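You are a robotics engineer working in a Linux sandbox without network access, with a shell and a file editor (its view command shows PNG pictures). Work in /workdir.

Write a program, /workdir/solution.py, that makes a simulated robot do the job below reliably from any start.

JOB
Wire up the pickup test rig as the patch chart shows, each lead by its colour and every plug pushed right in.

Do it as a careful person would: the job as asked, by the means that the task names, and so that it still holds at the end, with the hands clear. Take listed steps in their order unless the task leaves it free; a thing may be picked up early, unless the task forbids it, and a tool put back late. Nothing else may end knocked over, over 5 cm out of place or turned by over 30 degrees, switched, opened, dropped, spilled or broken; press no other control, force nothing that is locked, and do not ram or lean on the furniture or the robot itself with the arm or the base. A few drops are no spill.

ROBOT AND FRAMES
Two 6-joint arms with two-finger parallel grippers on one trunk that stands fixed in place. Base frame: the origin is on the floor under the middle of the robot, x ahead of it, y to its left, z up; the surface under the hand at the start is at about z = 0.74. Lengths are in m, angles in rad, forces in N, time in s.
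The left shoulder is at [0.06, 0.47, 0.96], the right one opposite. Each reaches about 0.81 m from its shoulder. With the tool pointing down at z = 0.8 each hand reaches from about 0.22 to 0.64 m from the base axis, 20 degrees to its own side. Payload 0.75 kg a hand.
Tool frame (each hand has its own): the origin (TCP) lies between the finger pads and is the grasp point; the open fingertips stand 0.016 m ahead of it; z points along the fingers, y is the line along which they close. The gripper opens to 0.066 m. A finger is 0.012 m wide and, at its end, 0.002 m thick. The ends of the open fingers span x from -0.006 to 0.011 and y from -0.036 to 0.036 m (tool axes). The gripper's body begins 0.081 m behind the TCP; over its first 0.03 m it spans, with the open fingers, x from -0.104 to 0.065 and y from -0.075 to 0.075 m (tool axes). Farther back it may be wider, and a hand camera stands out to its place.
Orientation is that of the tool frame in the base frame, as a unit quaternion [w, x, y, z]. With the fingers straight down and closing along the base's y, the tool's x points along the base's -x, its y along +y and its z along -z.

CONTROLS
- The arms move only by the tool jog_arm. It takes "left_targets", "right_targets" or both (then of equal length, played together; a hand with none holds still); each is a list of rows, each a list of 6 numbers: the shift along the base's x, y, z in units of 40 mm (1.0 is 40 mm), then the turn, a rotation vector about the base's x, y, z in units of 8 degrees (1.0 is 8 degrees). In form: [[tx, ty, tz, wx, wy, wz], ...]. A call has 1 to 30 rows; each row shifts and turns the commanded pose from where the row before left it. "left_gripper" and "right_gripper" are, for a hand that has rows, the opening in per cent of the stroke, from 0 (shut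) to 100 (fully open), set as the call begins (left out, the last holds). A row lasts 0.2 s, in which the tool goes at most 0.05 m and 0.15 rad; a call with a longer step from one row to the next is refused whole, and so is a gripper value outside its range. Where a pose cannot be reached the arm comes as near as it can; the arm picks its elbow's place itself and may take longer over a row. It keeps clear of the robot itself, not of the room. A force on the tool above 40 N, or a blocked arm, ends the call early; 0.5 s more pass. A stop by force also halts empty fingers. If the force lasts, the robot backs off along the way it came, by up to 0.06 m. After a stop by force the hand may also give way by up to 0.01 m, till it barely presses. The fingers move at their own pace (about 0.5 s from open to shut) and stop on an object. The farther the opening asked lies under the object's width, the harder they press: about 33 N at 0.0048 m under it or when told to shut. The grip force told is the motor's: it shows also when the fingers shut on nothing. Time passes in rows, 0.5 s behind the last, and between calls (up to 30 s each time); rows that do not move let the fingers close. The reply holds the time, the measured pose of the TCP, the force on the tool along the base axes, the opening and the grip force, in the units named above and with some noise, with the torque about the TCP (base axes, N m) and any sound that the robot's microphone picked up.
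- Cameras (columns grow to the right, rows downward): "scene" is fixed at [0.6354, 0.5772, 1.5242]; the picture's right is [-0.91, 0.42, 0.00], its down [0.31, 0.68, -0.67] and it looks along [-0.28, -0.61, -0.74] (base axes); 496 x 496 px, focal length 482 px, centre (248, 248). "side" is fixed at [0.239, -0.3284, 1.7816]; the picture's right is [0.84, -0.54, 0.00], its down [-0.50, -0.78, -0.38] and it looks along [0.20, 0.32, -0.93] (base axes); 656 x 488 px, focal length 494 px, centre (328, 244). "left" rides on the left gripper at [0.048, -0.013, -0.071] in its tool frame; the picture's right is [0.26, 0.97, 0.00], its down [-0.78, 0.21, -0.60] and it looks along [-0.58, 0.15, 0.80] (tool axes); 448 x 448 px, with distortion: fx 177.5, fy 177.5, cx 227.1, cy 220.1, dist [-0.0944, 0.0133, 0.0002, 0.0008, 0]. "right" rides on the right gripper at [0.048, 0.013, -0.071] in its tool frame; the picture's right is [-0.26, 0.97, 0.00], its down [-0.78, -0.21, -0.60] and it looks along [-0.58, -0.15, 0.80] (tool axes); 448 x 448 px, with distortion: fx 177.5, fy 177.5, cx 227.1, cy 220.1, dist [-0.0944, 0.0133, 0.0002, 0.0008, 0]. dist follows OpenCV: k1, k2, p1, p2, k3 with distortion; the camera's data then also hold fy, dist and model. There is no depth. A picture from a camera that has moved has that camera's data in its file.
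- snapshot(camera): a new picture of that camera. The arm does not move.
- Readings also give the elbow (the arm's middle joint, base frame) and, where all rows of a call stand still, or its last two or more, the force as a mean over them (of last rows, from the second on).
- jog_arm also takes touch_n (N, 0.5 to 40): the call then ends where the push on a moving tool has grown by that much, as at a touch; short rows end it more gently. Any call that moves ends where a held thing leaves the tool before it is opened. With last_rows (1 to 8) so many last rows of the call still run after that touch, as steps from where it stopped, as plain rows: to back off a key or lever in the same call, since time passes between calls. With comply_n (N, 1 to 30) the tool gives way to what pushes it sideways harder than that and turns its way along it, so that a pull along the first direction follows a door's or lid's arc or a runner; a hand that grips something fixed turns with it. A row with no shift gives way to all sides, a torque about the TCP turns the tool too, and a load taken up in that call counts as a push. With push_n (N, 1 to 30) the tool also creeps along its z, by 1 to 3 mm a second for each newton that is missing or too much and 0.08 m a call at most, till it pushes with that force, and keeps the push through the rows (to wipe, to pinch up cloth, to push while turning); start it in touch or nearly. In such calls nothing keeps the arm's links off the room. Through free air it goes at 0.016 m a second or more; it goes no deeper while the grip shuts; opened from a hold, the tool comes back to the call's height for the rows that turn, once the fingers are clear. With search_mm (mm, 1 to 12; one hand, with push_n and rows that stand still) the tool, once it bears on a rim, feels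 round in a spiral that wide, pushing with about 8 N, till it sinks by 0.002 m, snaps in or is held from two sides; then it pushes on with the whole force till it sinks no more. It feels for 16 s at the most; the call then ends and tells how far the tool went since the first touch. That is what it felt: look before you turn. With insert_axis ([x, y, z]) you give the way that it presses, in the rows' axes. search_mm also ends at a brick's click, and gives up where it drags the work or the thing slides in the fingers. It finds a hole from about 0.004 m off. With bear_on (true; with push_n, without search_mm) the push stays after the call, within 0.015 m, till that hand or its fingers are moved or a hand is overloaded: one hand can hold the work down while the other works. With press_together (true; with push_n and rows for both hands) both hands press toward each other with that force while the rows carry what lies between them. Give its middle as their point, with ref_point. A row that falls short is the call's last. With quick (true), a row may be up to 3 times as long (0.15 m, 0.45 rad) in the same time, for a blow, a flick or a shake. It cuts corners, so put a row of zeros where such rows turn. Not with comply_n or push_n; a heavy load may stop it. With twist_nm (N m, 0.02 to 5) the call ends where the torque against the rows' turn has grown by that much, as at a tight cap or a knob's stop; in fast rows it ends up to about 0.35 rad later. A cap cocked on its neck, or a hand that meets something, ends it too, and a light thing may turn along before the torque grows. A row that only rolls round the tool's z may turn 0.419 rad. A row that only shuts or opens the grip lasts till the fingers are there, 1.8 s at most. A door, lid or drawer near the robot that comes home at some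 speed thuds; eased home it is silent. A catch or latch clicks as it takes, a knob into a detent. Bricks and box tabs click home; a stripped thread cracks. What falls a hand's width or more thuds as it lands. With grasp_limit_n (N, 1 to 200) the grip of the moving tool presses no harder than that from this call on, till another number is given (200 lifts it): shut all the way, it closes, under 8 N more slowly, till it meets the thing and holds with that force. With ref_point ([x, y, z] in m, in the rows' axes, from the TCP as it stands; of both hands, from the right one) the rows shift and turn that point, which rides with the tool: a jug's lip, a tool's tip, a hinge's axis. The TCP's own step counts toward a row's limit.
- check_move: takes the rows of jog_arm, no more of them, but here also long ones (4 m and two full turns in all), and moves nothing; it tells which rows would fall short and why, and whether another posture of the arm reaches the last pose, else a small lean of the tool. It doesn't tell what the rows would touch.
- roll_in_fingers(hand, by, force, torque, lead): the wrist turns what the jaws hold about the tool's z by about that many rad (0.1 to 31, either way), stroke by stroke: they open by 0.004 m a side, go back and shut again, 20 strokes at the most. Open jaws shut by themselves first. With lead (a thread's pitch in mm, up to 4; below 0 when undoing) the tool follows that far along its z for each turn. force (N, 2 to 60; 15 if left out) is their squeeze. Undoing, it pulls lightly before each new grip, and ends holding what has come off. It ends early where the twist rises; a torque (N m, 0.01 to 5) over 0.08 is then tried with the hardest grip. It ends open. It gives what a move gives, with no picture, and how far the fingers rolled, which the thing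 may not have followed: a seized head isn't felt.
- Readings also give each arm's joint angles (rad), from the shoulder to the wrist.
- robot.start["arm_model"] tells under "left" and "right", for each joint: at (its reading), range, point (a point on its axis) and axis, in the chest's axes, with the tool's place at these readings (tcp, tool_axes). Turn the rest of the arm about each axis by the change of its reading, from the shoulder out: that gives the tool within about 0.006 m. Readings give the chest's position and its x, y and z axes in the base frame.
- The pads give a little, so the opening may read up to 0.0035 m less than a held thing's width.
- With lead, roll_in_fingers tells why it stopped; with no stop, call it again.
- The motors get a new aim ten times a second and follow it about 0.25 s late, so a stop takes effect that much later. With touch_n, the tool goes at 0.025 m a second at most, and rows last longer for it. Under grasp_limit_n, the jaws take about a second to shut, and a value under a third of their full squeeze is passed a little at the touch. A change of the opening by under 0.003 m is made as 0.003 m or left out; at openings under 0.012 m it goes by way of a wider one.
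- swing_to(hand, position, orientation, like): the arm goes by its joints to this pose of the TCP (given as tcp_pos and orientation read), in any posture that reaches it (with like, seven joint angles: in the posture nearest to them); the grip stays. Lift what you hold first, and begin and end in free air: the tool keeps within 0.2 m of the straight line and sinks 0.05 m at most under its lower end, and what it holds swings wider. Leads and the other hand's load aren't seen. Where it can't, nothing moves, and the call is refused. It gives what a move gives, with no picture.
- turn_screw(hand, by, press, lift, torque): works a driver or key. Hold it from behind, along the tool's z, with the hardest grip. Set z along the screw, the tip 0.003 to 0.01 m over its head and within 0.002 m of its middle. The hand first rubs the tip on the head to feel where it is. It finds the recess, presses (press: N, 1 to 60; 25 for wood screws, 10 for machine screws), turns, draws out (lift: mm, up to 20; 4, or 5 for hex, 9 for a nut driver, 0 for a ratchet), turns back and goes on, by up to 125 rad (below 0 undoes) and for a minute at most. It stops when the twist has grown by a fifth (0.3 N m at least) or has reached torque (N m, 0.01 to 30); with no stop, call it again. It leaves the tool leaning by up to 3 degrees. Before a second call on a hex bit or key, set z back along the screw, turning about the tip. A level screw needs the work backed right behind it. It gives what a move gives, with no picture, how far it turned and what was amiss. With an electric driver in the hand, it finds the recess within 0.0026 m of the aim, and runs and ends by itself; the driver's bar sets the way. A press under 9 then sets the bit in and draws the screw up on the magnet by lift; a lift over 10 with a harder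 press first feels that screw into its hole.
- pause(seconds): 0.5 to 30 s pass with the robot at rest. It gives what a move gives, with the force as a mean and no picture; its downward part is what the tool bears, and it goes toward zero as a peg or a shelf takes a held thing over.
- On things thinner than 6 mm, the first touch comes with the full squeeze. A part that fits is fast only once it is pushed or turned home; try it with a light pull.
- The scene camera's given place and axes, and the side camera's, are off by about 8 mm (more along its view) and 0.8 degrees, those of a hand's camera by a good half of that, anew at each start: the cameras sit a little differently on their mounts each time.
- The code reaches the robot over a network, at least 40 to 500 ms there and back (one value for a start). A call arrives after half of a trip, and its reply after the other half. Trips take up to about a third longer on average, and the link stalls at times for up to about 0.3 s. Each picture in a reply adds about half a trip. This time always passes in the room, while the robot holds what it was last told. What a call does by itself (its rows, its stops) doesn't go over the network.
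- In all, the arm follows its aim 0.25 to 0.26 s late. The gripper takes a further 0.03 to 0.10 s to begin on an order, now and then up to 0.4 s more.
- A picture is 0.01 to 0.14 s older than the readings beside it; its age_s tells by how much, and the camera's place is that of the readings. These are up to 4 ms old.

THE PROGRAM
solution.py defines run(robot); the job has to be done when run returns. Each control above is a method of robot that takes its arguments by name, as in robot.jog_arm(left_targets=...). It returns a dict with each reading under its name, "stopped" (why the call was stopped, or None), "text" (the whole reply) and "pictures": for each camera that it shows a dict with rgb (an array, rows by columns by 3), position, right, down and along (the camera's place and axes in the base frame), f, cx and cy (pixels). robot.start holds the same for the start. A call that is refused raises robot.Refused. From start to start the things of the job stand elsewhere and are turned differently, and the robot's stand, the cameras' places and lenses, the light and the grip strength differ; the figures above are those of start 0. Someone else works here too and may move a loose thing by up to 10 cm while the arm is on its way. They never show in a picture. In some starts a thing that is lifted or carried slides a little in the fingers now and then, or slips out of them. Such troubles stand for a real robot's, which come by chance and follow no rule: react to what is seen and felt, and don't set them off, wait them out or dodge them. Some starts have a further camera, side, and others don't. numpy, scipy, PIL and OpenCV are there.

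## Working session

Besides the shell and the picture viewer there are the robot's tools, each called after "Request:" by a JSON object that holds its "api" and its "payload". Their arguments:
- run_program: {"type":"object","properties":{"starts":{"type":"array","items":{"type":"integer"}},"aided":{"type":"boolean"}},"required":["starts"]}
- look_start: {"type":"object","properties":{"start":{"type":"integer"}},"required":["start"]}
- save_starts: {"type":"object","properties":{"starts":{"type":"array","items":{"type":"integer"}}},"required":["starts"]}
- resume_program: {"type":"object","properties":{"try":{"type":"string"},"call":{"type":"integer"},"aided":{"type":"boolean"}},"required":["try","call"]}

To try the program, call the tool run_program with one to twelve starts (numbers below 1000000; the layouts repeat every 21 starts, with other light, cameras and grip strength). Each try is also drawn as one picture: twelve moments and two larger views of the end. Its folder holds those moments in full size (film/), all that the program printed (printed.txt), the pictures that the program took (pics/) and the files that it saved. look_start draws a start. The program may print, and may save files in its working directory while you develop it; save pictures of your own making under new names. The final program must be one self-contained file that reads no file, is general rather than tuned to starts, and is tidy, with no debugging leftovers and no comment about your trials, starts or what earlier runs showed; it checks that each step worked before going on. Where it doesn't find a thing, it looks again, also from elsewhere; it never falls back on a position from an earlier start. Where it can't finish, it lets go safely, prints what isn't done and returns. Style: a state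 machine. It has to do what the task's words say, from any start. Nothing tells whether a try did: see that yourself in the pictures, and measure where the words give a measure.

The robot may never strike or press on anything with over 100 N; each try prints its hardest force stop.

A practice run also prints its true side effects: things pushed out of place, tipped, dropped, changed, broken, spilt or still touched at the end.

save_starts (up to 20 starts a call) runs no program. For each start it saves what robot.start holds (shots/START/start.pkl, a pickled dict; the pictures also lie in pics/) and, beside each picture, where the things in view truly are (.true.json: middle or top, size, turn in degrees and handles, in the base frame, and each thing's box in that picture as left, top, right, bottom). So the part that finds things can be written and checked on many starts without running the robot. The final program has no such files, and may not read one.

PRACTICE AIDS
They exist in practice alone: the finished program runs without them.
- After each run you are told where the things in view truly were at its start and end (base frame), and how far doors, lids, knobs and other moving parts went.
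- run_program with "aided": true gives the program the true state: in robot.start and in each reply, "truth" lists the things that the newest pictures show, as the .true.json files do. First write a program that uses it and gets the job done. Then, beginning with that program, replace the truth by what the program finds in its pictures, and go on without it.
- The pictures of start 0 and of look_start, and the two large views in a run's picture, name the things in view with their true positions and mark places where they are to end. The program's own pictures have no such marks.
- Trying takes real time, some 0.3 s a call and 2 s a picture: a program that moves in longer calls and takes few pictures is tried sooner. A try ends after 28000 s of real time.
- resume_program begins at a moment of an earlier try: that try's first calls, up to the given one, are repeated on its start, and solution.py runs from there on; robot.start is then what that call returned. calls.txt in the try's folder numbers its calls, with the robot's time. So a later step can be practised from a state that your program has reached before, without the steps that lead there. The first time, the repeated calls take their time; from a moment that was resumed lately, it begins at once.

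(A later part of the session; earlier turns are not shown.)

```bash
cd /workdir && cat src/h_job.py
```

```text
# ---------------------------------------------------------------- the job

TABLE_HEIGHT = 0.74
CALIBRATION_POSES = ((-0.07, -0.05, 0.11, 0, 0), (-0.08, 0.03, 0.09, 0, 35), (-0.05, 0, 0.09, 75, 35), (-0.04, -0.1, 0.09, -25, 30),
                     (-0.05, -0.08, 0.1, 110, 5), (-0.05, -0.1, 0.1, -70, 0), (-0.05, -0.02, 0.08, 40, 15))
CHART_POSES = ((-0.04, 0, 0.15, 0, 72), (-0.04, -0.08, 0.15, 15, 72), (-0.08, 0.05, 0.18, -10, 68), (-0.04, -0.12, 0.17, -5, 75),
               (-0.04, 0.08, 0.17, 15, 75), (0.02, 0, 0.17, 0, 70))
SURVEY_SPOTS = ((-0.05, 0.31), (-0.05, -0.31), (0.13, 0.32), (0.13, -0.32), (-0.17, 0.1), (-0.17, -0.1),
                (0, 0.1), (0, -0.1), (-0.15, 0.42), (-0.15, -0.42), (0.05, 0.48), (0.05, -0.48))
PATIENCE, MOST_ATTEMPTS, MOST_SETBACKS = 5, 15, 60


class Job:
    """The state machine: each state is a method that returns the next state."""

    def __init__(self, robot):
        self.link = Link(robot)
        self.arms = [Arm(self.link, "left"), Arm(self.link, "right")]
        self.calibration = Calibration(self.arms, TABLE_HEIGHT)
        self.room = Room(TABLE_HEIGHT)
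        self.generator = np.random.default_rng(0)
        self.arm, self.parked, self.setbacks = self.arms[1], set(), 0
        self.wiring, self.plugged, self.home, self.last_seen = {}, {}, set(), {}
        self.attempts, self.detours = Counter(), Counter()
        self.task = self.colour = self.socket = self.planners = self.planner = None
        self.views = self.plugs = self.plug = self.grasp = self.rest = None
        self.held = self.yaw = self.insertion = None

    def run(self, state):
        while state:
            trace(self, state)
            try:
                state = state()
            except (Setback, self.link.robot.Refused) as setback:
                say('SETBACK', self.colour, setback)
                self.setbacks += 1
                state = self.recover if self.setbacks < MOST_SETBACKS else None

    # ---- helpers

    def noise(self):
        """Noise for the plans' costs that grows with each attempt, so that a failed way is not simply repeated."""
        return min(0.3 * (self.attempts[self.task] - 1), 1.0) * self.generator.random()

    def travel(self, goal, opening=None, step=0.035, allowed=None):
        arm = self.arm
        width = max(arm.reading("gripper_width"), (opening or 0) / 100 * STROKE)
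        cargo = [(*self.held.at(along), 0.003) for along in (0.01, PIN_TIP - 0.003)] if self.held else ()
        path = self.room.route(arm, arm.joints, goal, width, step, cargo, allowed)
        if path is None:
            raise Setback("found no free way for the hand")
        arm.follow(path, opening=opening, still=1)

    def park(self):
        arm = self.arm
        if arm not in self.parked:
            self.travel(arm.inverse(np.array([0.3, -0.42 * arm.side, 1.03]), leaning(0, 0)), step=0.045)
            self.parked.add(arm)

    def use(self, arm):
        if arm is not self.arm:
            self.park()
        self.arm = arm
        self.parked.discard(arm)

    def look(self, tag=''):
        camera = self.arm.look()
        if self.calibration.follow_rig(camera):
            say('RIG MOVED', self.calibration.rig, self.room.origin, self.room.yaw)
            self.room.update(self.calibration.rig, self.plugged)
        keep(camera, f'{self.colour}_{tag}', fingers=camera.fingers, room=self.room, pose=self.arm.pose)
        return View(camera, self.room)

    def look_at(self, target, distances, tag='', arms=None, **wishes):
        """A view of target by the hand that suits it, or None."""
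        for arm in arms or sorted(self.arms, key=lambda arm: norm(target - arm.shoulder) - 0.12 * (arm is self.arm)):
            q = self.room.viewpoint(arm, target, distances, **wishes)
            if q is not None:
                self.use(arm)
                self.travel(q, opening=100)
                return self.look(tag)
        return None

    def look_across(self, plug, sight, arm, distances, tag=''):
        """A view of a plug that tells how far along the line of sight it is, or None."""
        def slant_cost(slant):
            return 5 * max(0.7 - abs(np.cross(slant, sight) @ plug.direction), 0) + 0.5 * (1 - slant[2])

        return self.look_at(plug.middle, distances, tag, [arm], slant_cost=slant_cost)

    def free_plugs(self, view, colour):
        """The plugs of a lead that a view seems to show outside the sockets, likeliest first."""
        plugs = []
        for plug in sorted((lying_plug(view, colour, point) for point in view.blobs(colour)[:5]), key=lambda plug: -plug.score):
            if plug.score > 0.5 and all(norm(plug.middle - other.middle) > 0.01 for other in plugs):
                plugs.append(plug)
        return plugs

    def sequel_cost(self, socket):
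        """About what the lead's second plug will cost if its first one goes into this socket."""
        other = next(name for name in self.wiring[self.colour] if name != socket)
        if other in self.plugged:
            return 0
        planner = Planner(self.room.with_plug(socket, self.colour), self.arms, other, socket, self.noise)
        return planner.least_cost + 0.5 * (SOCKETS[socket][0] > SOCKETS[other][0])

    def side_cost(self, plug, planner):
        """A lead's loose end springs to the side that it lay on; near the rig's ends that should be toward its middle."""
        y = SOCKETS[planner.socket][1]
        sides = [y * (other.middle - plug.middle) @ plug.axes[:, 1] for other in self.plugs if other is not plug]
        return 1.0 * (bool(sides) and not planner.anchor and abs(y) > 0.1 and sides[0] > 0)

    def find_socket(self, camera):
        """Where a hand's own picture shows the socket, or None."""
        expected = self.calibration.on_panel(camera)
        for reaches, spread in (((), (0.0015, 0.006)), ((8, 4), (0.003, 0.006)), ((20, 8, 4), (0.01, 0.03))):
            found = track_panel(expected, reaches, spread)
            if found:
                return camera.place + camera.axes @ found[0].axes.T @ (np.r_[SOCKETS[self.socket], 0] - found[0].place)
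        return None

    def seen_in_hand(self, view):
        """The held plug as a view shows it, slid along its own axis."""
        pose = self.arm.pose
        seen = self.held.out_of_frame(*pose).refined([view], self.colour, (0.002, 0.0005, 0, 0, 0)).in_frame(*pose)
        say('inhand', round(seen.score, 2), np.round((seen.middle - self.held.middle) @ self.held.axes * 1000, 1), self.arm.reading('gripper_width'))
        slide = (seen.middle - self.held.middle) @ self.held.direction * (seen.score > 0.7)
        return Plug(self.held.at(slide), self.held.direction, seen.score, self.held.axes[:, 1])

    def landing(self):
        """The spot in front of the rig for the loose end of a lead whose first plug goes in."""
        return self.room.to_base((-0.16, np.clip(SOCKETS[self.socket][1], -0.1, 0.1), -RIG_HEIGHT))

    def hover(self):
        """The joints that hold the plug upright over its socket."""
        axes = upright(self.held, self.yaw)
        q = self.arm.inverse(self.room.socket(self.socket) + HOVER * UP - axes @ self.held.at(PIN_TIP), axes)
        if q is None:
            raise Setback("the socket is out of reach")
        return q

    def is_plugged(self, plug):
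        return plug.dip > 1 and any(norm(plug.middle - self.room.socket(name) - 0.012 * UP) < 0.012 for name in self.plugged)

    def check_grip(self):
        if self.arm.reading("gripper_width") < 0.008:
            raise Setback("the plug slipped out of the fingers")

    def lift(self):
        arm = self.arm
        place, axes = arm.pose
        for shift in (0.035 * UP, 0.03 * UP - 0.02 * axes[:, 2], 0.015 * UP):
            path = arm.line(arm.joints, place + shift, step=0.012)
            if path:
                arm.follow(path)
                return

    def withdraw(self):
        """Draws the open fingers back from the plug that they have let go."""
        arm = self.arm
        place, axes = arm.pose
        for shift in (0.012 * UP - 0.045 * axes[:, 2], -0.035 * axes[:, 2], 0.03 * UP - 0.02 * axes[:, 2], 0.04 * UP):
            path = arm.line(arm.joints, place + shift, step=0.012)
            if path:
                arm.follow(path, still=1)
                return

    def stops_at(self, points, goal):
        """Joints that bring the held plug to these points, one after the other, on its way to the joints of goal."""
        arm, stops = self.arm, [goal]
        here, axes = arm.joints, arm.forward(goal)[1]
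        for point in points[::-1]:
            turns = [rot_z(k * np.pi / 12) @ each for k in range(24) for each in (axes, arm.pose[1])]
            for nearer in (0, 0.03, 0.06, 0.1):
                spot = point + nearer * unit(arm.shoulder - point)
                poses = [arm.inverse(spot - turned @ self.held.middle, turned) for turned in turns]
                poses = [q for q in poses if arm.slack(q) > 0.1 and self.room.clearance(arm, q, 0.012) > 0.012]
                if poses:
                    stops.insert(0, min(poses, key=lambda q: norm(q - stops[0]) ** 2 + 0.3 * norm(q - here) ** 2))
                    break
        return stops[:-1]

    def bring(self, goal, root=None, reach=CORD_REACH):
        """Carries the held plug to the joints of goal, never farther from root than its cord reaches."""
        arm = self.arm

        def span(q):
            return norm(self.held.out_of_frame(*arm.forward(q)).at(PLUG_TAIL) - root)

        limit = None if root is None else max(reach, span(arm.joints) + 0.005, span(goal) + 0.005)
        self.travel(goal, step=0.025, allowed=limit and (lambda q: span(q) < limit))
        self.last_seen[self.colour] = arm.locate(self.held.middle)
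        self.check_grip()

    def fly(self, spot, goal):
        """Lifts the held lead clear of everything, and lets its hanging plug down at spot."""
        arm, room = self.arm, self.room
        over = spot - HANG_AHEAD * unit(arm.forward(goal)[1][:, 2] * (1, 1, 0))
        heights = room.table + HANG_DROP + np.array([0.17, 0.15, -0.012])
        for q in self.stops_at([np.r_[point[:2], z] for point, z in zip((arm.pose[0], over, over), heights)], goal):
            self.bring(q)

    # ---- states

    def start(self):
        for arm in self.arms:
            self.arm = arm
            self.park()
        return self.calibrate

    def calibrate(self):
        for arm in self.arms:
            self.use(arm)
            for x, y in ((0.43, 0.03), (0.4, 0.1), (0.43, -0.05), (0.48, 0.05)):
                if not self.calibration.count(arm):
                    self.calibrate_at(np.array([x, y - 0.13 * (arm.side > 0), 0.91]), 10, 10)
            for x, y, z, yaw, tilt in CALIBRATION_POSES:
                if 0 < self.calibration.count(arm) < 9:
                    self.calibrate_at(self.room.to_base((x, arm.side * y + 0.06 * (arm.side < 0), z)), yaw, tilt)
            if self.calibration.count(arm) < 4:
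                raise Setback("did not see the rig")
        say('cal', self.calibration.rig, [(self.calibration.count(a), a.offsets, a.mount_error) for a in self.arms])
        return self.read_chart

    def calibrate_at(self, place, yaw, tilt):
        arm = self.arm
        for nearer in (0, 0.03, 0.06, 0.09):
            q = arm.inverse(place + nearer * unit((arm.shoulder - place) * (1, 1, 0)), leaning(arm.side * rad(yaw), rad(tilt)))
            if arm.slack(q) > 0.05:
                self.travel(q)
                if self.calibration.add(arm, arm.look()):
                    self.room.update(self.calibration.rig, self.plugged)
                return

    def read_chart(self):
        room = self.room
        for arm, (x, y, z, yaw, tilt) in product(self.arms[::-1], CHART_POSES):
            q = arm.inverse(room.origin + (x, y, z), leaning(rad(yaw), rad(tilt)))
            if arm.slack(q) > 0.05 and room.clearance(arm, q, STROKE) > 0.015:
                self.use(arm)
                self.travel(q)
                chart = read_wiring(self.look('chart'), room.table)
                say('chart', chart)
                if chart:
                    self.wiring, place, axes = chart
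                    room.hard.put("chart", place - axes @ (0.008, 0, 0.02), axes, (0.155, 0.215, 0.025))
                    return self.survey
        raise Setback("could not read the chart")

    def survey(self):
        scores = Counter()
        for x, y in sorted(SURVEY_SPOTS[:4], key=lambda spot: spot[1]):
            view = self.look_at(self.room.to_base((x, y, -RIG_HEIGHT)), (0.24,), 'survey')
            for colour in self.wiring if view else ():
                for plug in self.free_plugs(view, colour)[:1]:
                    score = plug.score - norm(plug.middle - view.camera.place)
                    if score > scores[colour]:
                        scores[colour], self.last_seen[colour] = score, plug.middle
        say('survey', self.last_seen, {k: round(float(v), 2) for k, v in scores.items()})
        return self.choose

    def choose(self):
        """Takes the leads of the back row first, from left to right; one that keeps failing waits for the others."""
        for name, colour in self.plugged.items():
            if name not in self.home and self.attempts[name] < MOST_ATTEMPTS:
                self.task, self.socket, self.colour = name, name, colour
                self.attempts[name] += 1
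                return self.regrip
        order = sorted(self.wiring, key=lambda colour: max(SOCKETS[name] for name in self.wiring[colour]), reverse=True)
        tasks = [(colour, *(name for name in self.wiring[colour] if name not in self.plugged)) for colour in order]
        tasks = [task for task in tasks if task[1:] and self.attempts[task] < MOST_ATTEMPTS]
        if not tasks:
            return self.finish
        self.task = min(tasks, key=lambda task: self.attempts[task] // PATIENCE)
        self.attempts[self.task] += 1
        self.colour, *free = self.task
        anchor = next((name for name in self.wiring[self.colour] if name in self.plugged), None)
        self.planners = [Planner(self.room, self.arms, name, anchor, self.noise) for name in free]
        return self.find

    def find(self):
        room, colour, anchor = self.room, self.colour, self.planners[0].anchor
        spots = [room.to_base((x, y, -RIG_HEIGHT)) for x, y in SURVEY_SPOTS]
        if anchor:
            spots = [room.socket(anchor) + room.axes @ (x, y, 0) for x, y in product((-0.12, 0.04), (0, -0.13, 0.13))]
        if colour in self.last_seen:
            spots = [self.last_seen[colour]] + sorted(spots, key=lambda spot: norm(spot - self.last_seen[colour]))
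        for number, spot in enumerate(spots):
            wide = self.look_at(np.r_[spot[:2], room.level(spot) + 0.01], (0.17, 0.23) if number == 0 else (0.23,), 'wide')
            guesses = self.free_plugs(wide, colour) if wide else []
            say('guesses', [show(self, g) for g in guesses])
            self.views, self.plugs = [wide], [plug for plug in guesses if plug.score > 0.88]
            if self.plugs and not anchor and self.attempts[self.task] == 1:
                return self.plan
            for guess in guesses[:2]:
                close = self.look_across(guess, unit(wide.camera.place - guess.middle), wide.camera.arm, (0.14, 0.18, 0.22), 'close')
                if close:
                    self.views = [wide, close]
                    near = [plug for plug in self.free_plugs(close, colour) if norm(plug.middle - guess.middle) < 0.1]
                    plugs = [spatial_plug(self.views, colour, plug.middle, room.table) for plug in near[:3]]
                    self.plugs = [plug.sharpened(self.views, colour) for plug in plugs if plug.score > 0.72 and not self.is_plugged(plug)]
                    say('plugs', [show(self, p) for p in plugs], [show(self, p) for p in self.plugs])
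                    if self.plugs:
                        return self.plan
        raise Setback("did not find the plug")

    def plan(self):
        """Takes the best way of getting the plug into its socket, by way of a resting place if need be."""
        plugs, view = self.plugs, self.views[-1]
        sequels = {planner: self.sequel_cost(planner.socket) for planner in self.planners}
        ways = [(cost + sequel + self.side_cost(plug, planner), planner, *rest) for planner, sequel in sequels.items()
                for plug in plugs for cost, *rest in planner.direct_ways(plug, view)]
        best = min(sequels, key=lambda planner: planner.least_cost + sequels[planner])
        detour = best.least_cost + sequels[best] + 2.5 + 1.5 * self.detours[self.task]
        if all(way[0] > detour for way in ways):
            ways += [(cost + detour, best, *rest) for cost, *rest in best.indirect_ways(plugs, view)]
        if not ways:
            raise Setback("found no way to take the plug")
        cost, self.planner, self.grasp, self.plug, self.rest = min(ways, key=lambda way: way[0] + 0.15 * (way[2].arm is not self.arm))
        self.socket = self.planner.socket
        if not self.rest:
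            self.grasp = self.planner.deepest(self.grasp, self.plug)
        say('sequels', [(p.socket, round(p.least_cost, 1), round(s, 1)) for p, s in sequels.items()], self.socket, 'point', np.round(self.grasp.point * 1000, 1))
        self.last_seen[self.colour] = self.plug.middle
        say('plan', len(ways), round(cost, 2), show(self, self.plug), self.grasp.arm.name, 'tilt', round(np.degrees(self.grasp.tilt)), 'z', self.grasp.pose(self.plug)[1][:, 2], 'rest', self.rest and show(self, self.rest))
        return self.measure

    def measure(self):
        """Fixes the plug's pose from the side and from just before the grasp."""
        grasp, plug, colour, arm = self.grasp, self.plug, self.colour, self.grasp.arm
        before = grasp.joints(self.room, plug)[1]
        sight = unit(arm.camera_pose(before)[0] - plug.middle)

        def suits(view):
            offset = view.camera.place - plug.middle
            return view.camera.arm is arm and norm(offset) < 0.19 and abs(np.cross(unit(offset), sight) @ plug.direction) > 0.5

        views = [view for view in self.views if suits(view)]
        if not views:
            view = self.look_across(plug, sight, arm, (0.125, 0.15, 0.18), 'side')
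            views = [view] if view else self.views
        self.use(arm)
        self.travel(before, opening=70)
        views = views + [self.look('before')]
        rough = plug.refined(views, colour, (0.004, 0.004, 0.003, 0.1, 0.1), 9)
        self.plug = rough.sharpened(views, colour).sharpened(views, colour)
        say('measure', show(self, rough), show(self, self.plug), 'shift', np.round((self.plug.middle - plug.middle) @ plug.axes * 1000, 1), 'base', [round(abs(np.cross(unit(v.camera.place - plug.middle), sight) @ plug.direction), 2) for v in views[:-1]])
        if rough.score < 0.7 or self.is_plugged(rough) or not grasp.joints(self.room, self.plug, -0.003):
            raise Setback("the plug is not where it was")
        return self.pick

    def pick(self):
        arm, grasp, plug = self.arm, self.grasp, self.plug
        axes = grasp.pose(plug)[1]
        goal = plug.at(GRIP_ALONG)
        arm.follow([], still=1, opening=PICK_OPENING)
        approach = Approach(arm, axes, grasp.point, -0.018 * axes[:, 2])
        approach.line_up(goal, 0.35, lambda miss: (abs(miss @ plug.axes) < (0.002, 0.002, 0.001)).all())
        miss = approach.glide(goal, (0.23, 0.11, 0))
        width = arm.grip(0)
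        say('width', width, arm.reading('grasp_force'), 'passes', approach.passes, 'miss', np.round(miss @ plug.axes * 1000, 1))
        if not 0.008 < width < 0.02:
            raise Setback("the fingers missed the plug")
        held = plug.in_frame(*arm.pose)
        self.held = Plug(held.middle * (1, 0, 1), unit(held.direction * (1, 0, 1)), across=held.axes[:, 1])
        if not self.rest:
            self.held = self.seen_in_hand(self.look('shut'))
            if width > 0.0125 or self.held.score < 0.4 or abs((self.held.middle - grasp.held.middle) @ self.held.direction) > 0.005:
                raise Setback("the plug lies badly in the fingers")
        self.lift()
        self.check_grip()
        return self.lay_down if self.rest else self.carry

    def lay_down(self):
        arm, room = self.arm, self.room
        place, axes = self.grasp.pose(self.rest)
        above = self.grasp.joints(room, self.rest)[1]
        if not self.planner.anchor:
            self.fly(self.rest.at(-0.1), above)
        self.bring(above, self.planner.cord_root)
        arm.move(place, axes, 0.006)
        self.held = None
        self.detours[self.task] += 1
        arm.grip(PICK_OPENING)
        self.last_seen[self.colour] = self.rest.middle
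        self.withdraw()
        return self.choose

    def carry(self):
        way = self.planner.insertion(self.arm, self.held)
        if way is None:
            raise Setback("found no way into the socket")
        self.yaw = way[1]
        say('way', round(way[0], 2), 'yaw', round(np.degrees(self.yaw - self.room.yaw)), np.round(self.hover(), 2))
        if self.planner.anchor:
            self.bring(self.hover(), self.planner.cord_root)
        else:
            landing = self.landing()
            self.fly(landing, self.hover())
            self.bring(self.hover(), landing, CORD_REACH + 0.04)
        return self.aim

    def aim(self):
        """Finds the socket in the hand's own picture, and sees whether the plug has slid."""
        arm = self.arm
        view = self.look('hover')
        hole = self.find_socket(view.camera)
        if hole is None:
            say('LOST SOCKET')
            arm.move(arm.pose[0] + 0.06 * UP)
            self.look('high')
            self.bring(self.hover())
            view = self.look('hover')
            hole = self.find_socket(view.camera)
        say('hole', hole is not None and np.round((hole - self.room.socket(self.socket)) * 1000, 1))
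        seen = self.seen_in_hand(view)
        if norm(seen.middle - self.held.middle) > 0.0015:
            self.held = seen
        shot(self.link, 'scene', '_hover')
        self.insertion = Insertion(arm, self.held, self.yaw, self.room.socket(self.socket) if hole is None else hole)
        return self.feel

    def feel(self):
        """Feels for the socket with the pin."""
        while not self.insertion.peck():
            self.check_grip()
        return self.push

    def push(self):
        self.insertion.push()
        if not self.insertion.inside:
            raise Setback("the plug did not go in")
        return self.release

    def release(self):
        """Lets go of a plug that stands in its socket; it is home if it has snapped."""
        if self.insertion.snapped:
            self.home.add(self.socket)
        say('SEATED' if self.insertion.snapped else 'STUCK', self.socket, 'attempt', self.attempts[self.task])
        self.plugged[self.socket], self.held, self.insertion = self.colour, None, None
        self.last_seen[self.colour] = self.landing() + 0.04 * self.room.axes[:, 0]
        self.room.update(self.calibration.rig, self.plugged)
        self.arm.grip(RELEASE_OPENING)
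        self.withdraw()
        if DIAGNOSE: self.standing_plug()
        shot(self.link, 'scene')
        return self.choose

    def standing_plug(self):
        """The socket and the plug that stands in it, as a new picture shows them."""
        view = self.look('standing')
        del view.plugged[self.socket]
        hole = self.find_socket(view.camera)
        hole = self.room.socket(self.socket) if hole is None else hole
        guess = Plug(hole + (PIN_TIP - 0.01) * UP, -UP, across=self.arm.pose[1][:, 1])
        seen = guess.refined([view], self.colour, (0.003, 0.001, 0, 0.04, 0))
        say('standing', round(seen.score, 2), 'depth', round((hole - seen.at(PIN_TIP))[2] * 1000, 1), np.round((seen.middle - guess.middle) @ guess.axes * 1000, 1))
        return hole, seen if seen.score > 0.65 else guess

    def regrip(self):
        """Takes a fresh, deep grip on a plug that has stuck in its socket."""
        planner = Planner(self.room, self.arms, self.socket, None, self.noise)
        grasps = [Grasp(grasp.arm, grasp.tilt, deeper=0.004) for grasp, _ in planner.direct_grasps]
        ways = [(planner.insertion(grasp.arm, grasp.held), grasp) for grasp in grasps]
        ways = [(way[0] + 3 * abs(grasp.tilt - DIRECT_TILTS[0]) + 0.3 * (grasp.arm is not self.arm), way[1], grasp) for way, grasp in ways if way]
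        if not ways:
            raise Setback("found no way to the stuck plug")
        _, yaw, grasp = min(ways, key=lambda way: way[0])
        arm, axes = grasp.arm, upright(grasp.held, yaw)
        self.use(arm)
        self.travel(arm.inverse(self.room.socket(self.socket) + 0.022 * UP - axes @ grasp.point - 0.036 * axes[:, 2], axes), opening=PICK_OPENING)
        hole, plug = self.standing_plug()
        if self.attempts[self.task] > 1 and (hole - plug.at(PIN_TIP))[2] > PIN_LENGTH - 0.0012:
            say('SEEN HOME')
            self.home.add(self.socket)
            self.withdraw()
            return self.choose
        goal = np.r_[hole[:2], plug.at(GRIP_ALONG)[2]]
        approach = Approach(arm, axes, grasp.point + arm.pin_error, -0.018 * axes[:, 2])
        approach.line_up(goal, 0.35, lambda miss: (abs(miss @ rot_z(yaw)) < (0.002, 0.001, 0.0015)).all())
        approach.glide(goal, (0.23, 0.11, 0))
        width = arm.grip(0)
        say('REGRIP', arm.name, round(np.degrees(yaw - self.room.yaw)), width)
        if width < 0.008:
            del self.plugged[self.socket]
            self.last_seen[self.colour] = hole
            self.room.update(self.calibration.rig, self.plugged)
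            raise Setback("the plug is not in its socket")
        standing = Plug(np.r_[arm.locate(grasp.point)[:2], plug.middle[2]], -UP, across=axes[:, 1])
        self.insertion = Insertion(arm, standing.in_frame(*arm.pose), yaw, hole)
        return self.push

    def recover(self):
        """Frees the hand after a setback. A plug that is in its socket stays there; any other is laid down."""
        arm, insertion = self.arm, self.insertion
        if insertion and (insertion.inside or self.socket in self.plugged):
            return self.release
        self.insertion = None
        if self.held and 0.003 < arm.reading("gripper_width") < 0.02 and self.detours[self.task] < MOST_ATTEMPTS:
            self.detours[self.task] += 1
            self.lift()
            rest = self.planner.rest_for(self.grasp, self.planner.resting_places())
            if rest:
                self.rest = rest[1]
                return self.lay_down
        self.held = None
        arm.grip(PICK_OPENING)
        self.withdraw()
        return self.choose if self.wiring else self.calibrate

    def finish(self):
        self.park()
        missing = [name for name in SOCKETS if name not in self.home]
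        if missing:
            print("Not done: no plug is seated in " + ", ".join(missing) + ".")
        return None
```

```bash
cd /workdir && cat src/g_plans.py
```

```text
# ---------------------------------------------------------------- plans

GRIP_ALONG = -0.0015
PICK_OPENING, RELEASE_OPENING = 38, 32
DIRECT_TILTS = rad(np.array([42, 32, 22, 37, 47, 27, 52]))
ROLLS = rad(np.array(sorted(range(-165, 181, 15), key=abs)))
CORD_REACH = 0.205
HOVER = 0.02
HANG_DROP, HANG_AHEAD = 0.185, 0.035


class Grasp:
    """How a hand takes a plug: with the fingers tilted toward its pin, and the camera on the pin's side unless flipped."""

    def __init__(self, arm, tilt, flipped=False, deeper=0.0):
        self.arm, self.tilt = arm, tilt
        self.turn = rot_y(tilt) @ rot_z(np.pi * flipped)
        self.point = (0.016 + 0.006 * abs(np.tan(tilt)) - 0.006 / np.cos(tilt)) * UP - deeper * self.turn[2]
        self.held = Plug(self.point - GRIP_ALONG * self.turn[0], self.turn[0], across=self.turn[1])

    def pose(self, plug):
        axes = plug.axes @ self.turn
        return plug.at(GRIP_ALONG) - axes @ self.point, axes

    def joints(self, room, plug, margin=0.0005):
        """The joints at the grasp and before it, or None where the hand does not get there."""
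        place, axes = self.pose(plug)
        if axes[2, 2] > -0.3:
            return None
        shifts = 0.001 * UP - 0.0025 * plug.axes[:, 2], 0.005 * UP - 0.03 * axes[:, 2]
        low, high = (self.arm.inverse(place + shift, axes) for shift in shifts)
        if min(self.arm.slack(low), self.arm.slack(high)) < 0.05 or abs(low - high).max() > 0.7:
            return None
        if any(room.clearance(self.arm, q, PICK_OPENING / 100 * STROKE) < margin for q in (low, high)):
            return None
        return low, high

    def options(self, room, plug):
        """The plug, rolled to each side from which this grasp gets at it, with the joints there."""
        for roll in ROLLS:
            rolled = plug.rolled(roll)
            poses = self.joints(room, rolled)
            if poses:
                yield rolled, poses[0]


def upright(held, yaw):
    """Tool axes that point the held plug straight down, the fingers toward yaw."""
    axes = leaning(yaw, np.arctan2(held.direction[0], held.direction[2]))
    return rot(np.cross(axes @ held.direction, -UP)) @ axes


class Planner:
    """Rates the ways of bringing a plug to one socket; anchor is the socket that its other end is in, if any."""

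    def __init__(self, room, arms, socket, anchor, noise):
        self.room, self.arms, self.socket, self.anchor, self.noise = room, arms, socket, anchor, noise
        self.cord_root = None if anchor is None else room.socket(anchor) + 0.034 * UP
        grasps = [Grasp(arm, tilt) for tilt, arm in product(DIRECT_TILTS, arms)]
        ways = [(grasp, self.insertion(grasp.arm, grasp.held)) for grasp in grasps]
        self.direct_grasps = [(grasp, way[0] + 3 * abs(grasp.tilt - DIRECT_TILTS[0])) for grasp, way in ways if way]
        self.least_cost = min((cost for _, cost in self.direct_grasps), default=10)

    def insertion(self, arm, held):
        """The cost and the fingers' yaw of the best way to put a held plug into the socket, or None."""
        room, socket, ways, width = self.room, self.socket, [], RELEASE_OPENING / 100 * STROKE
        for turn in rad(np.arange(-90, 121, 7.5)):
            axes = upright(held, room.yaw + turn)
            place = room.socket(socket) - axes @ held.at(PIN_TIP)
            poses = [arm.inverse(place + shift, axes) for shift in (-PIN_LENGTH * UP, HOVER * UP, -0.04 * axes[:, 2])]
            if min(map(arm.slack, poses)) < 0.06 or np.ptp(poses, axis=0).max() > 0.8:
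                continue
            if any(room.clearance(arm, q, width, [socket]) < 0.001 for q in poses):
                continue
            seated = poses[0]
            beside = room.clearance(arm, seated, width, ["rig", socket])
            cost = (0.3 * abs(turn) + 2 * max(0.6 - seated[4], 0) + 2 * max(1.1 - seated[2], 0) + 60 * max(0.012 - beside, 0)
                    + 2 * max(0.3 - arm.slack(seated), 0) + 4 * room.intrusion(arm, seated, width, [socket]))
            ways.append((cost + self.noise(), room.yaw + turn))
        return min(ways, default=None)

    def grasp_cost(self, grasp, plug, q, view=None):
        """How awkward, tight and crowded a grasp is."""
        room, arm, width = self.room, grasp.arm, PICK_OPENING / 100 * STROKE
        place, axes = grasp.pose(plug)
        fingers = np.array(list(product((-0.006, 0, 0.006), (-0.016, -0.012, 0.012, 0.016), [0.013])))
        cost = (0.5 * np.arccos(-axes[2, 2]) + 0.5 * abs(plug.axes[2, 1]) + 2 * max(0.3 - arm.slack(q), 0)
                + 60 * max(0.012 - room.clearance(arm, q, width, ["table", "rig"]), 0)
                + 4 * room.intrusion(arm, q, width, [self.anchor]))
        if view:
            cost += 4 * view.clutter(place + fingers @ axes.T) + 3 * (1 - plug.score)
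        if self.anchor:
            t = np.linspace(0.15, 0.9, 12)[:, None]
            handles = (plug.at(PLUG_TAIL), plug.at(PLUG_TAIL - 0.1), self.cord_root + 0.1 * UP, self.cord_root)
            cord = sum(weight * t ** k * (1 - t) ** (3 - k) * handle for k, (weight, handle) in enumerate(zip((1, 3, 3, 1), handles)))
            centres, radii = arm.spheres(q, width)
            cost += 8 * np.maximum(radii + 0.004 - norm(cord[:, None] - centres, axis=2), 0).max(1).sum()
        return cost + self.noise()

    def direct_ways(self, plug, view):
        """Cost, grasp and rolled plug for each way that leads straight into the socket."""
        return [(cost + self.grasp_cost(grasp, rolled, q, view), grasp, rolled, None)
                for grasp, cost in self.direct_grasps for rolled, q in grasp.options(self.room, plug)]

    def deepest(self, grasp, plug):
        """The same grasp with the plug as far between the pads as there is room for, since it holds better so."""
        for deeper in (0.005, 0.0025):
            other = Grasp(grasp.arm, grasp.tilt, deeper=deeper)
            if other.joints(self.room, plug, 0.004) and self.insertion(other.arm, other.held):
                return other
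        return grasp

    def effort(self, plug):
        """About what it would cost to take a plug that lay so, and to put it in."""
        grasps = [(grasp, cost) for grasp, cost in self.direct_grasps if grasp.tilt in DIRECT_TILTS[:3]]
        return min([cost + self.grasp_cost(grasp, *option) for grasp, cost in grasps
                    for option in islice(grasp.options(self.room, plug), 1)] + [6])

    def resting_places(self):
        """Poses in front of the rig in which to leave a plug so that it can be taken for the socket; best first."""
        room, places = self.room, []
        if self.anchor:
            anchor = room.socket(self.anchor)
            for y in np.arange(-0.14, 0.15, 0.035):
                tip = room.to_base((-0.16, y, 0.005 - RIG_HEIGHT))
                direction = np.cos(0.6) * unit((tip - anchor) * (1, 1, 0)) - np.sin(0.6) * UP
                cord = np.linspace(anchor, tip, 12) * (1, 1, 0) + (anchor[2] + 0.03) * UP
                crowding = 30 * max(0.035 - room.hard.distance(cord, ["table", "rig", "trimmer 0", "trimmer 1", self.anchor]).min(), 0)
                if norm((tip - anchor)[:2]) < 0.205:
                    places.append((crowding + 4 * abs(y - SOCKETS[self.anchor][1]), Plug(tip - PIN_TIP * direction, direction)))
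        else:
            for x, y, way in product((-0.155, -0.175), np.arange(-0.27, 0.3, 0.06), (1, -1)):
                plug = Plug(room.to_base((x, y, PLUG_RADIUS + 0.004 - RIG_HEIGHT)), heading(room.yaw + way * rad(85)))
                places.append((abs(y - SOCKETS[self.socket][1]), plug))
        rated = []
        for cost, plug in places:
            if min(plug.at(PIN_TIP)[0], plug.at(-0.05)[0]) > 0.25:
                likely = [Plug(plug.middle - 0.004 * UP, rot_z(turn) @ plug.direction) for turn in (-0.35, 0.35)]
                rated.append((cost + np.mean([self.effort(each) for each in likely]), plug))
        say('places', [(round(c, 1), np.round(room.to_panel(p.middle)[:2] * 1000).tolist()) for c, p in sorted(rated, key=lambda place: place[0])[:5]])
        return [plug for _, plug in sorted(rated, key=lambda place: place[0])]

    def rest_for(self, grasp, places):
        """The first of these places that a grasp can reach, with its rank, or None."""
        for rank, place in enumerate(places):
            for rolled, _ in grasp.options(self.room, place):
                return rank, rolled
        return None

    def indirect_ways(self, plugs, view):
        """Cost, grasp, rolled plug and resting place for each way of moving a plug to where it can be taken better."""
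        places, ways = self.resting_places(), []
        for arm, tilt, flipped in product(self.arms, rad(np.arange(-45, 46, 15)), (False, True)):
            grasp = Grasp(arm, tilt, flipped)
            options = [option for plug in plugs for option in grasp.options(self.room, plug)]
            rest = options and self.rest_for(grasp, places)
            for rolled, q in options if rest else ():
                ways.append((self.grasp_cost(grasp, rolled, q, view) + 0.08 * rest[0] + 0.3 * abs(tilt), grasp, rolled, rest[1]))
        return ways


# ---------------------------------------------------------------- putting a plug in

PECKS = np.array([(0, 0), (1.7, 0), (-1.7, 0), (0.6, 1.5), (-0.6, -1.5), (3.4, 0), (-3.4, 0), (-1.4, 1.5), (1.4, -1.5),
                  (2.6, 1.5), (-2.6, -1.5), (5.1, 0), (-5.1, 0)]) / 1000
TWIST = rad(2.5)
PROBES = ((5, 0, 0.0009), (7, 1, 0.0018), (8, 1.5, 0.0025), (9, 2, 0.003))
PUSHES = ((9, 1, 0), (17, 1, 0), (19, 3, 2), (20, 3, 3), (22, 3, 4), (24, 3, 4))


class Insertion:
    """A held plug's way into the socket at hole, with the fingers toward yaw.

    The plug can topple in the fingers, and then binds in the socket. So the hand is kept over centre as it pushes.
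    """

    def __init__(self, arm, held, yaw, hole):
        self.arm, self.yaw, self.hole, self.frame = arm, yaw, hole, rot_z(yaw)
        self.targets = [hole + self.frame[:, :2] @ offset for offset in PECKS]
        self.floors, self.snaps, self.toppled = [0.0], arm.link.snaps, 0.0
        self.hold(held)
        self.approach = Approach(arm, self.axes, self.tip, 0.016 * UP)
        self.settle()

    def hold(self, held):
        self.held, self.axes = held, upright(held, self.yaw)
        self.tip, self.grip = (held.at(along) + self.arm.pin_error for along in (PIN_TIP, GRIP_ALONG))

    def settle(self):
        """Starts a push from where the hand stands."""
        self.centre, self.force, self.trim, self.lean = self.arm.locate(self.grip), np.zeros(3), np.zeros(3), 0.06

    @property
    def depth(self):
        return self.hole[2] - self.arm.locate(self.tip)[2] - np.median(self.floors)

    @property
    def snapped(self):
        return self.arm.link.snaps > self.snaps

    @property
    def inside(self):
        return self.snapped or self.depth > 0.005

    def press(self, force, twists=0, sway=0):
        """Bears down on the pin, twisting it to and fro so many times, and swaying forth and back with a force."""
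        arm, here, forward = self.arm, self.arm.locate(self.grip), self.frame[:, 0]
        behind = np.clip((self.centre - here) @ forward / 0.044, -0.05, 0.05)
        self.lean = np.clip(self.lean + behind, -0.1, 0.15)
        goal, path = np.r_[self.centre[:2], here[2] - 0.0015], [arm.aim]
        shares = np.linspace(0, 1, 8 * twists + 1) if twists else np.zeros(2)
        for share in shares:
            axes = rot(self.trim + TWIST * np.sin(2 * np.pi * twists * share) * UP) @ self.axes
            path.append(arm.inverse(goal - axes @ self.grip, axes, path[-1]))
            if path[-1] is None:
                raise Setback("the push was out of reach")
        before, self.force = self.force, force * ((self.lean + behind) * forward - UP)
        ramp = np.minimum(np.arange(1, len(shares) + 1) / min(len(shares), 3), 1)[:, None]
        forces = before + ramp * (self.force - before) + sway * np.sin(2 * np.pi * shares)[:, None] * forward
        arm.press(path[1:], forces, arm.locate(self.tip))
        self.trim = np.clip(self.trim + 0.5 * rotvec(self.axes @ arm.pose[1].T) * (1, 1, 0), -0.03, 0.03)
        say('push', force, twists, round(self.force @ forward, 1), sway, 'at', np.round((arm.locate(self.grip) - self.hole) @ self.frame * 1000 - (0, 0, 27.5), 1), 'rot', np.round(np.degrees(rotvec(arm.pose[1] @ self.axes.T)) @ self.frame, 1), np.round(arm.reading('force') @ self.frame), self.snapped, DIAG(arm))

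    def ease(self):
        """Takes the load off where the hand stands."""
        self.arm.lag = np.zeros(6)
        self.arm.press([self.arm.joints] * 3, np.outer((0.6, 0.3, 0), self.force), self.arm.locate(self.tip))

    def topple(self, drift):
        """Allows for the plug's turn in the fingers where the hand has drifted forward with the pin standing still."""
        angle = np.sign(drift) * max(abs(drift) - 0.0005, 0) / (PIN_TIP - GRIP_ALONG)
        self.toppled += angle
        if abs(self.toppled) > rad(12):
            raise Setback("the plug has turned in the fingers")
        direction = unit(self.held.direction - angle * self.frame[:, 0] @ self.axes)
        self.hold(Plug(self.held.at(GRIP_ALONG) - GRIP_ALONG * direction, direction, across=self.held.axes[:, 1]))
        self.approach.axes, self.approach.point = self.axes, self.tip

    def peck(self):
        """Sets the pin down at the next spot; tells whether it went into the socket there."""
        if not self.targets:
            raise Setback("the pin did not find the socket")
        arm, frame, floor = self.arm, self.frame, np.median(self.floors)
        target = self.targets.pop(0)
        goal = target - (floor + 0.003) * UP
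        miss = self.approach.line_up(goal, 0.36, lambda miss: (abs(miss @ frame) < (0.001, 0.0008, 0.0015)).all())
        self.approach.glide(goal, (0.27, 0.18, 0.09, 0))
        say('peck', np.round((target - self.hole) @ frame * 1000, 1), self.approach.passes, 'miss', np.round(miss @ frame * 1000, 1), 'at', np.round((arm.locate(self.tip) - self.hole) @ frame * 1000, 1), 'toppled', round(np.degrees(self.toppled), 1))
        self.targets = [other for other in self.targets if norm((other - target + miss)[:2]) > 0.0007]
        landing = arm.locate(self.tip)
        self.settle()
        self.press(4)
        for force, sway, least in PROBES:
            if least < self.depth < 0.0055:
                self.press(force, 1, sway)
            else:
                break
        drift = (arm.locate(self.tip) - landing) @ frame[:, 0]
        if self.inside:
            self.centre = (self.centre + arm.locate(self.grip)) / 2
            error = (self.centre - self.hole) * (1, 1, 0)
            say('PINERR', arm.name, np.round(error @ frame * 1000, 1), 'drift', round(drift * 1000, 1), 'learnt', np.round(arm.pin_error @ self.axes.T @ frame * 1000, 1), 'pecks', len(self.floors))
            arm.pin_error = arm.pin_error - 0.25 * np.clip(error @ self.axes, -0.0015, 0.0015)
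            return True
        self.floors.append(self.depth + floor)
        self.topple(drift)
        return False

    def push(self):
        """Twists the plug in under a growing push, till it snaps home or the fingers slide."""
        for force, twists, sway in PUSHES:
            if self.snapped or not 0.004 < self.depth < 0.0165:
                break
            self.press(force, twists, sway)
        self.ease()
```

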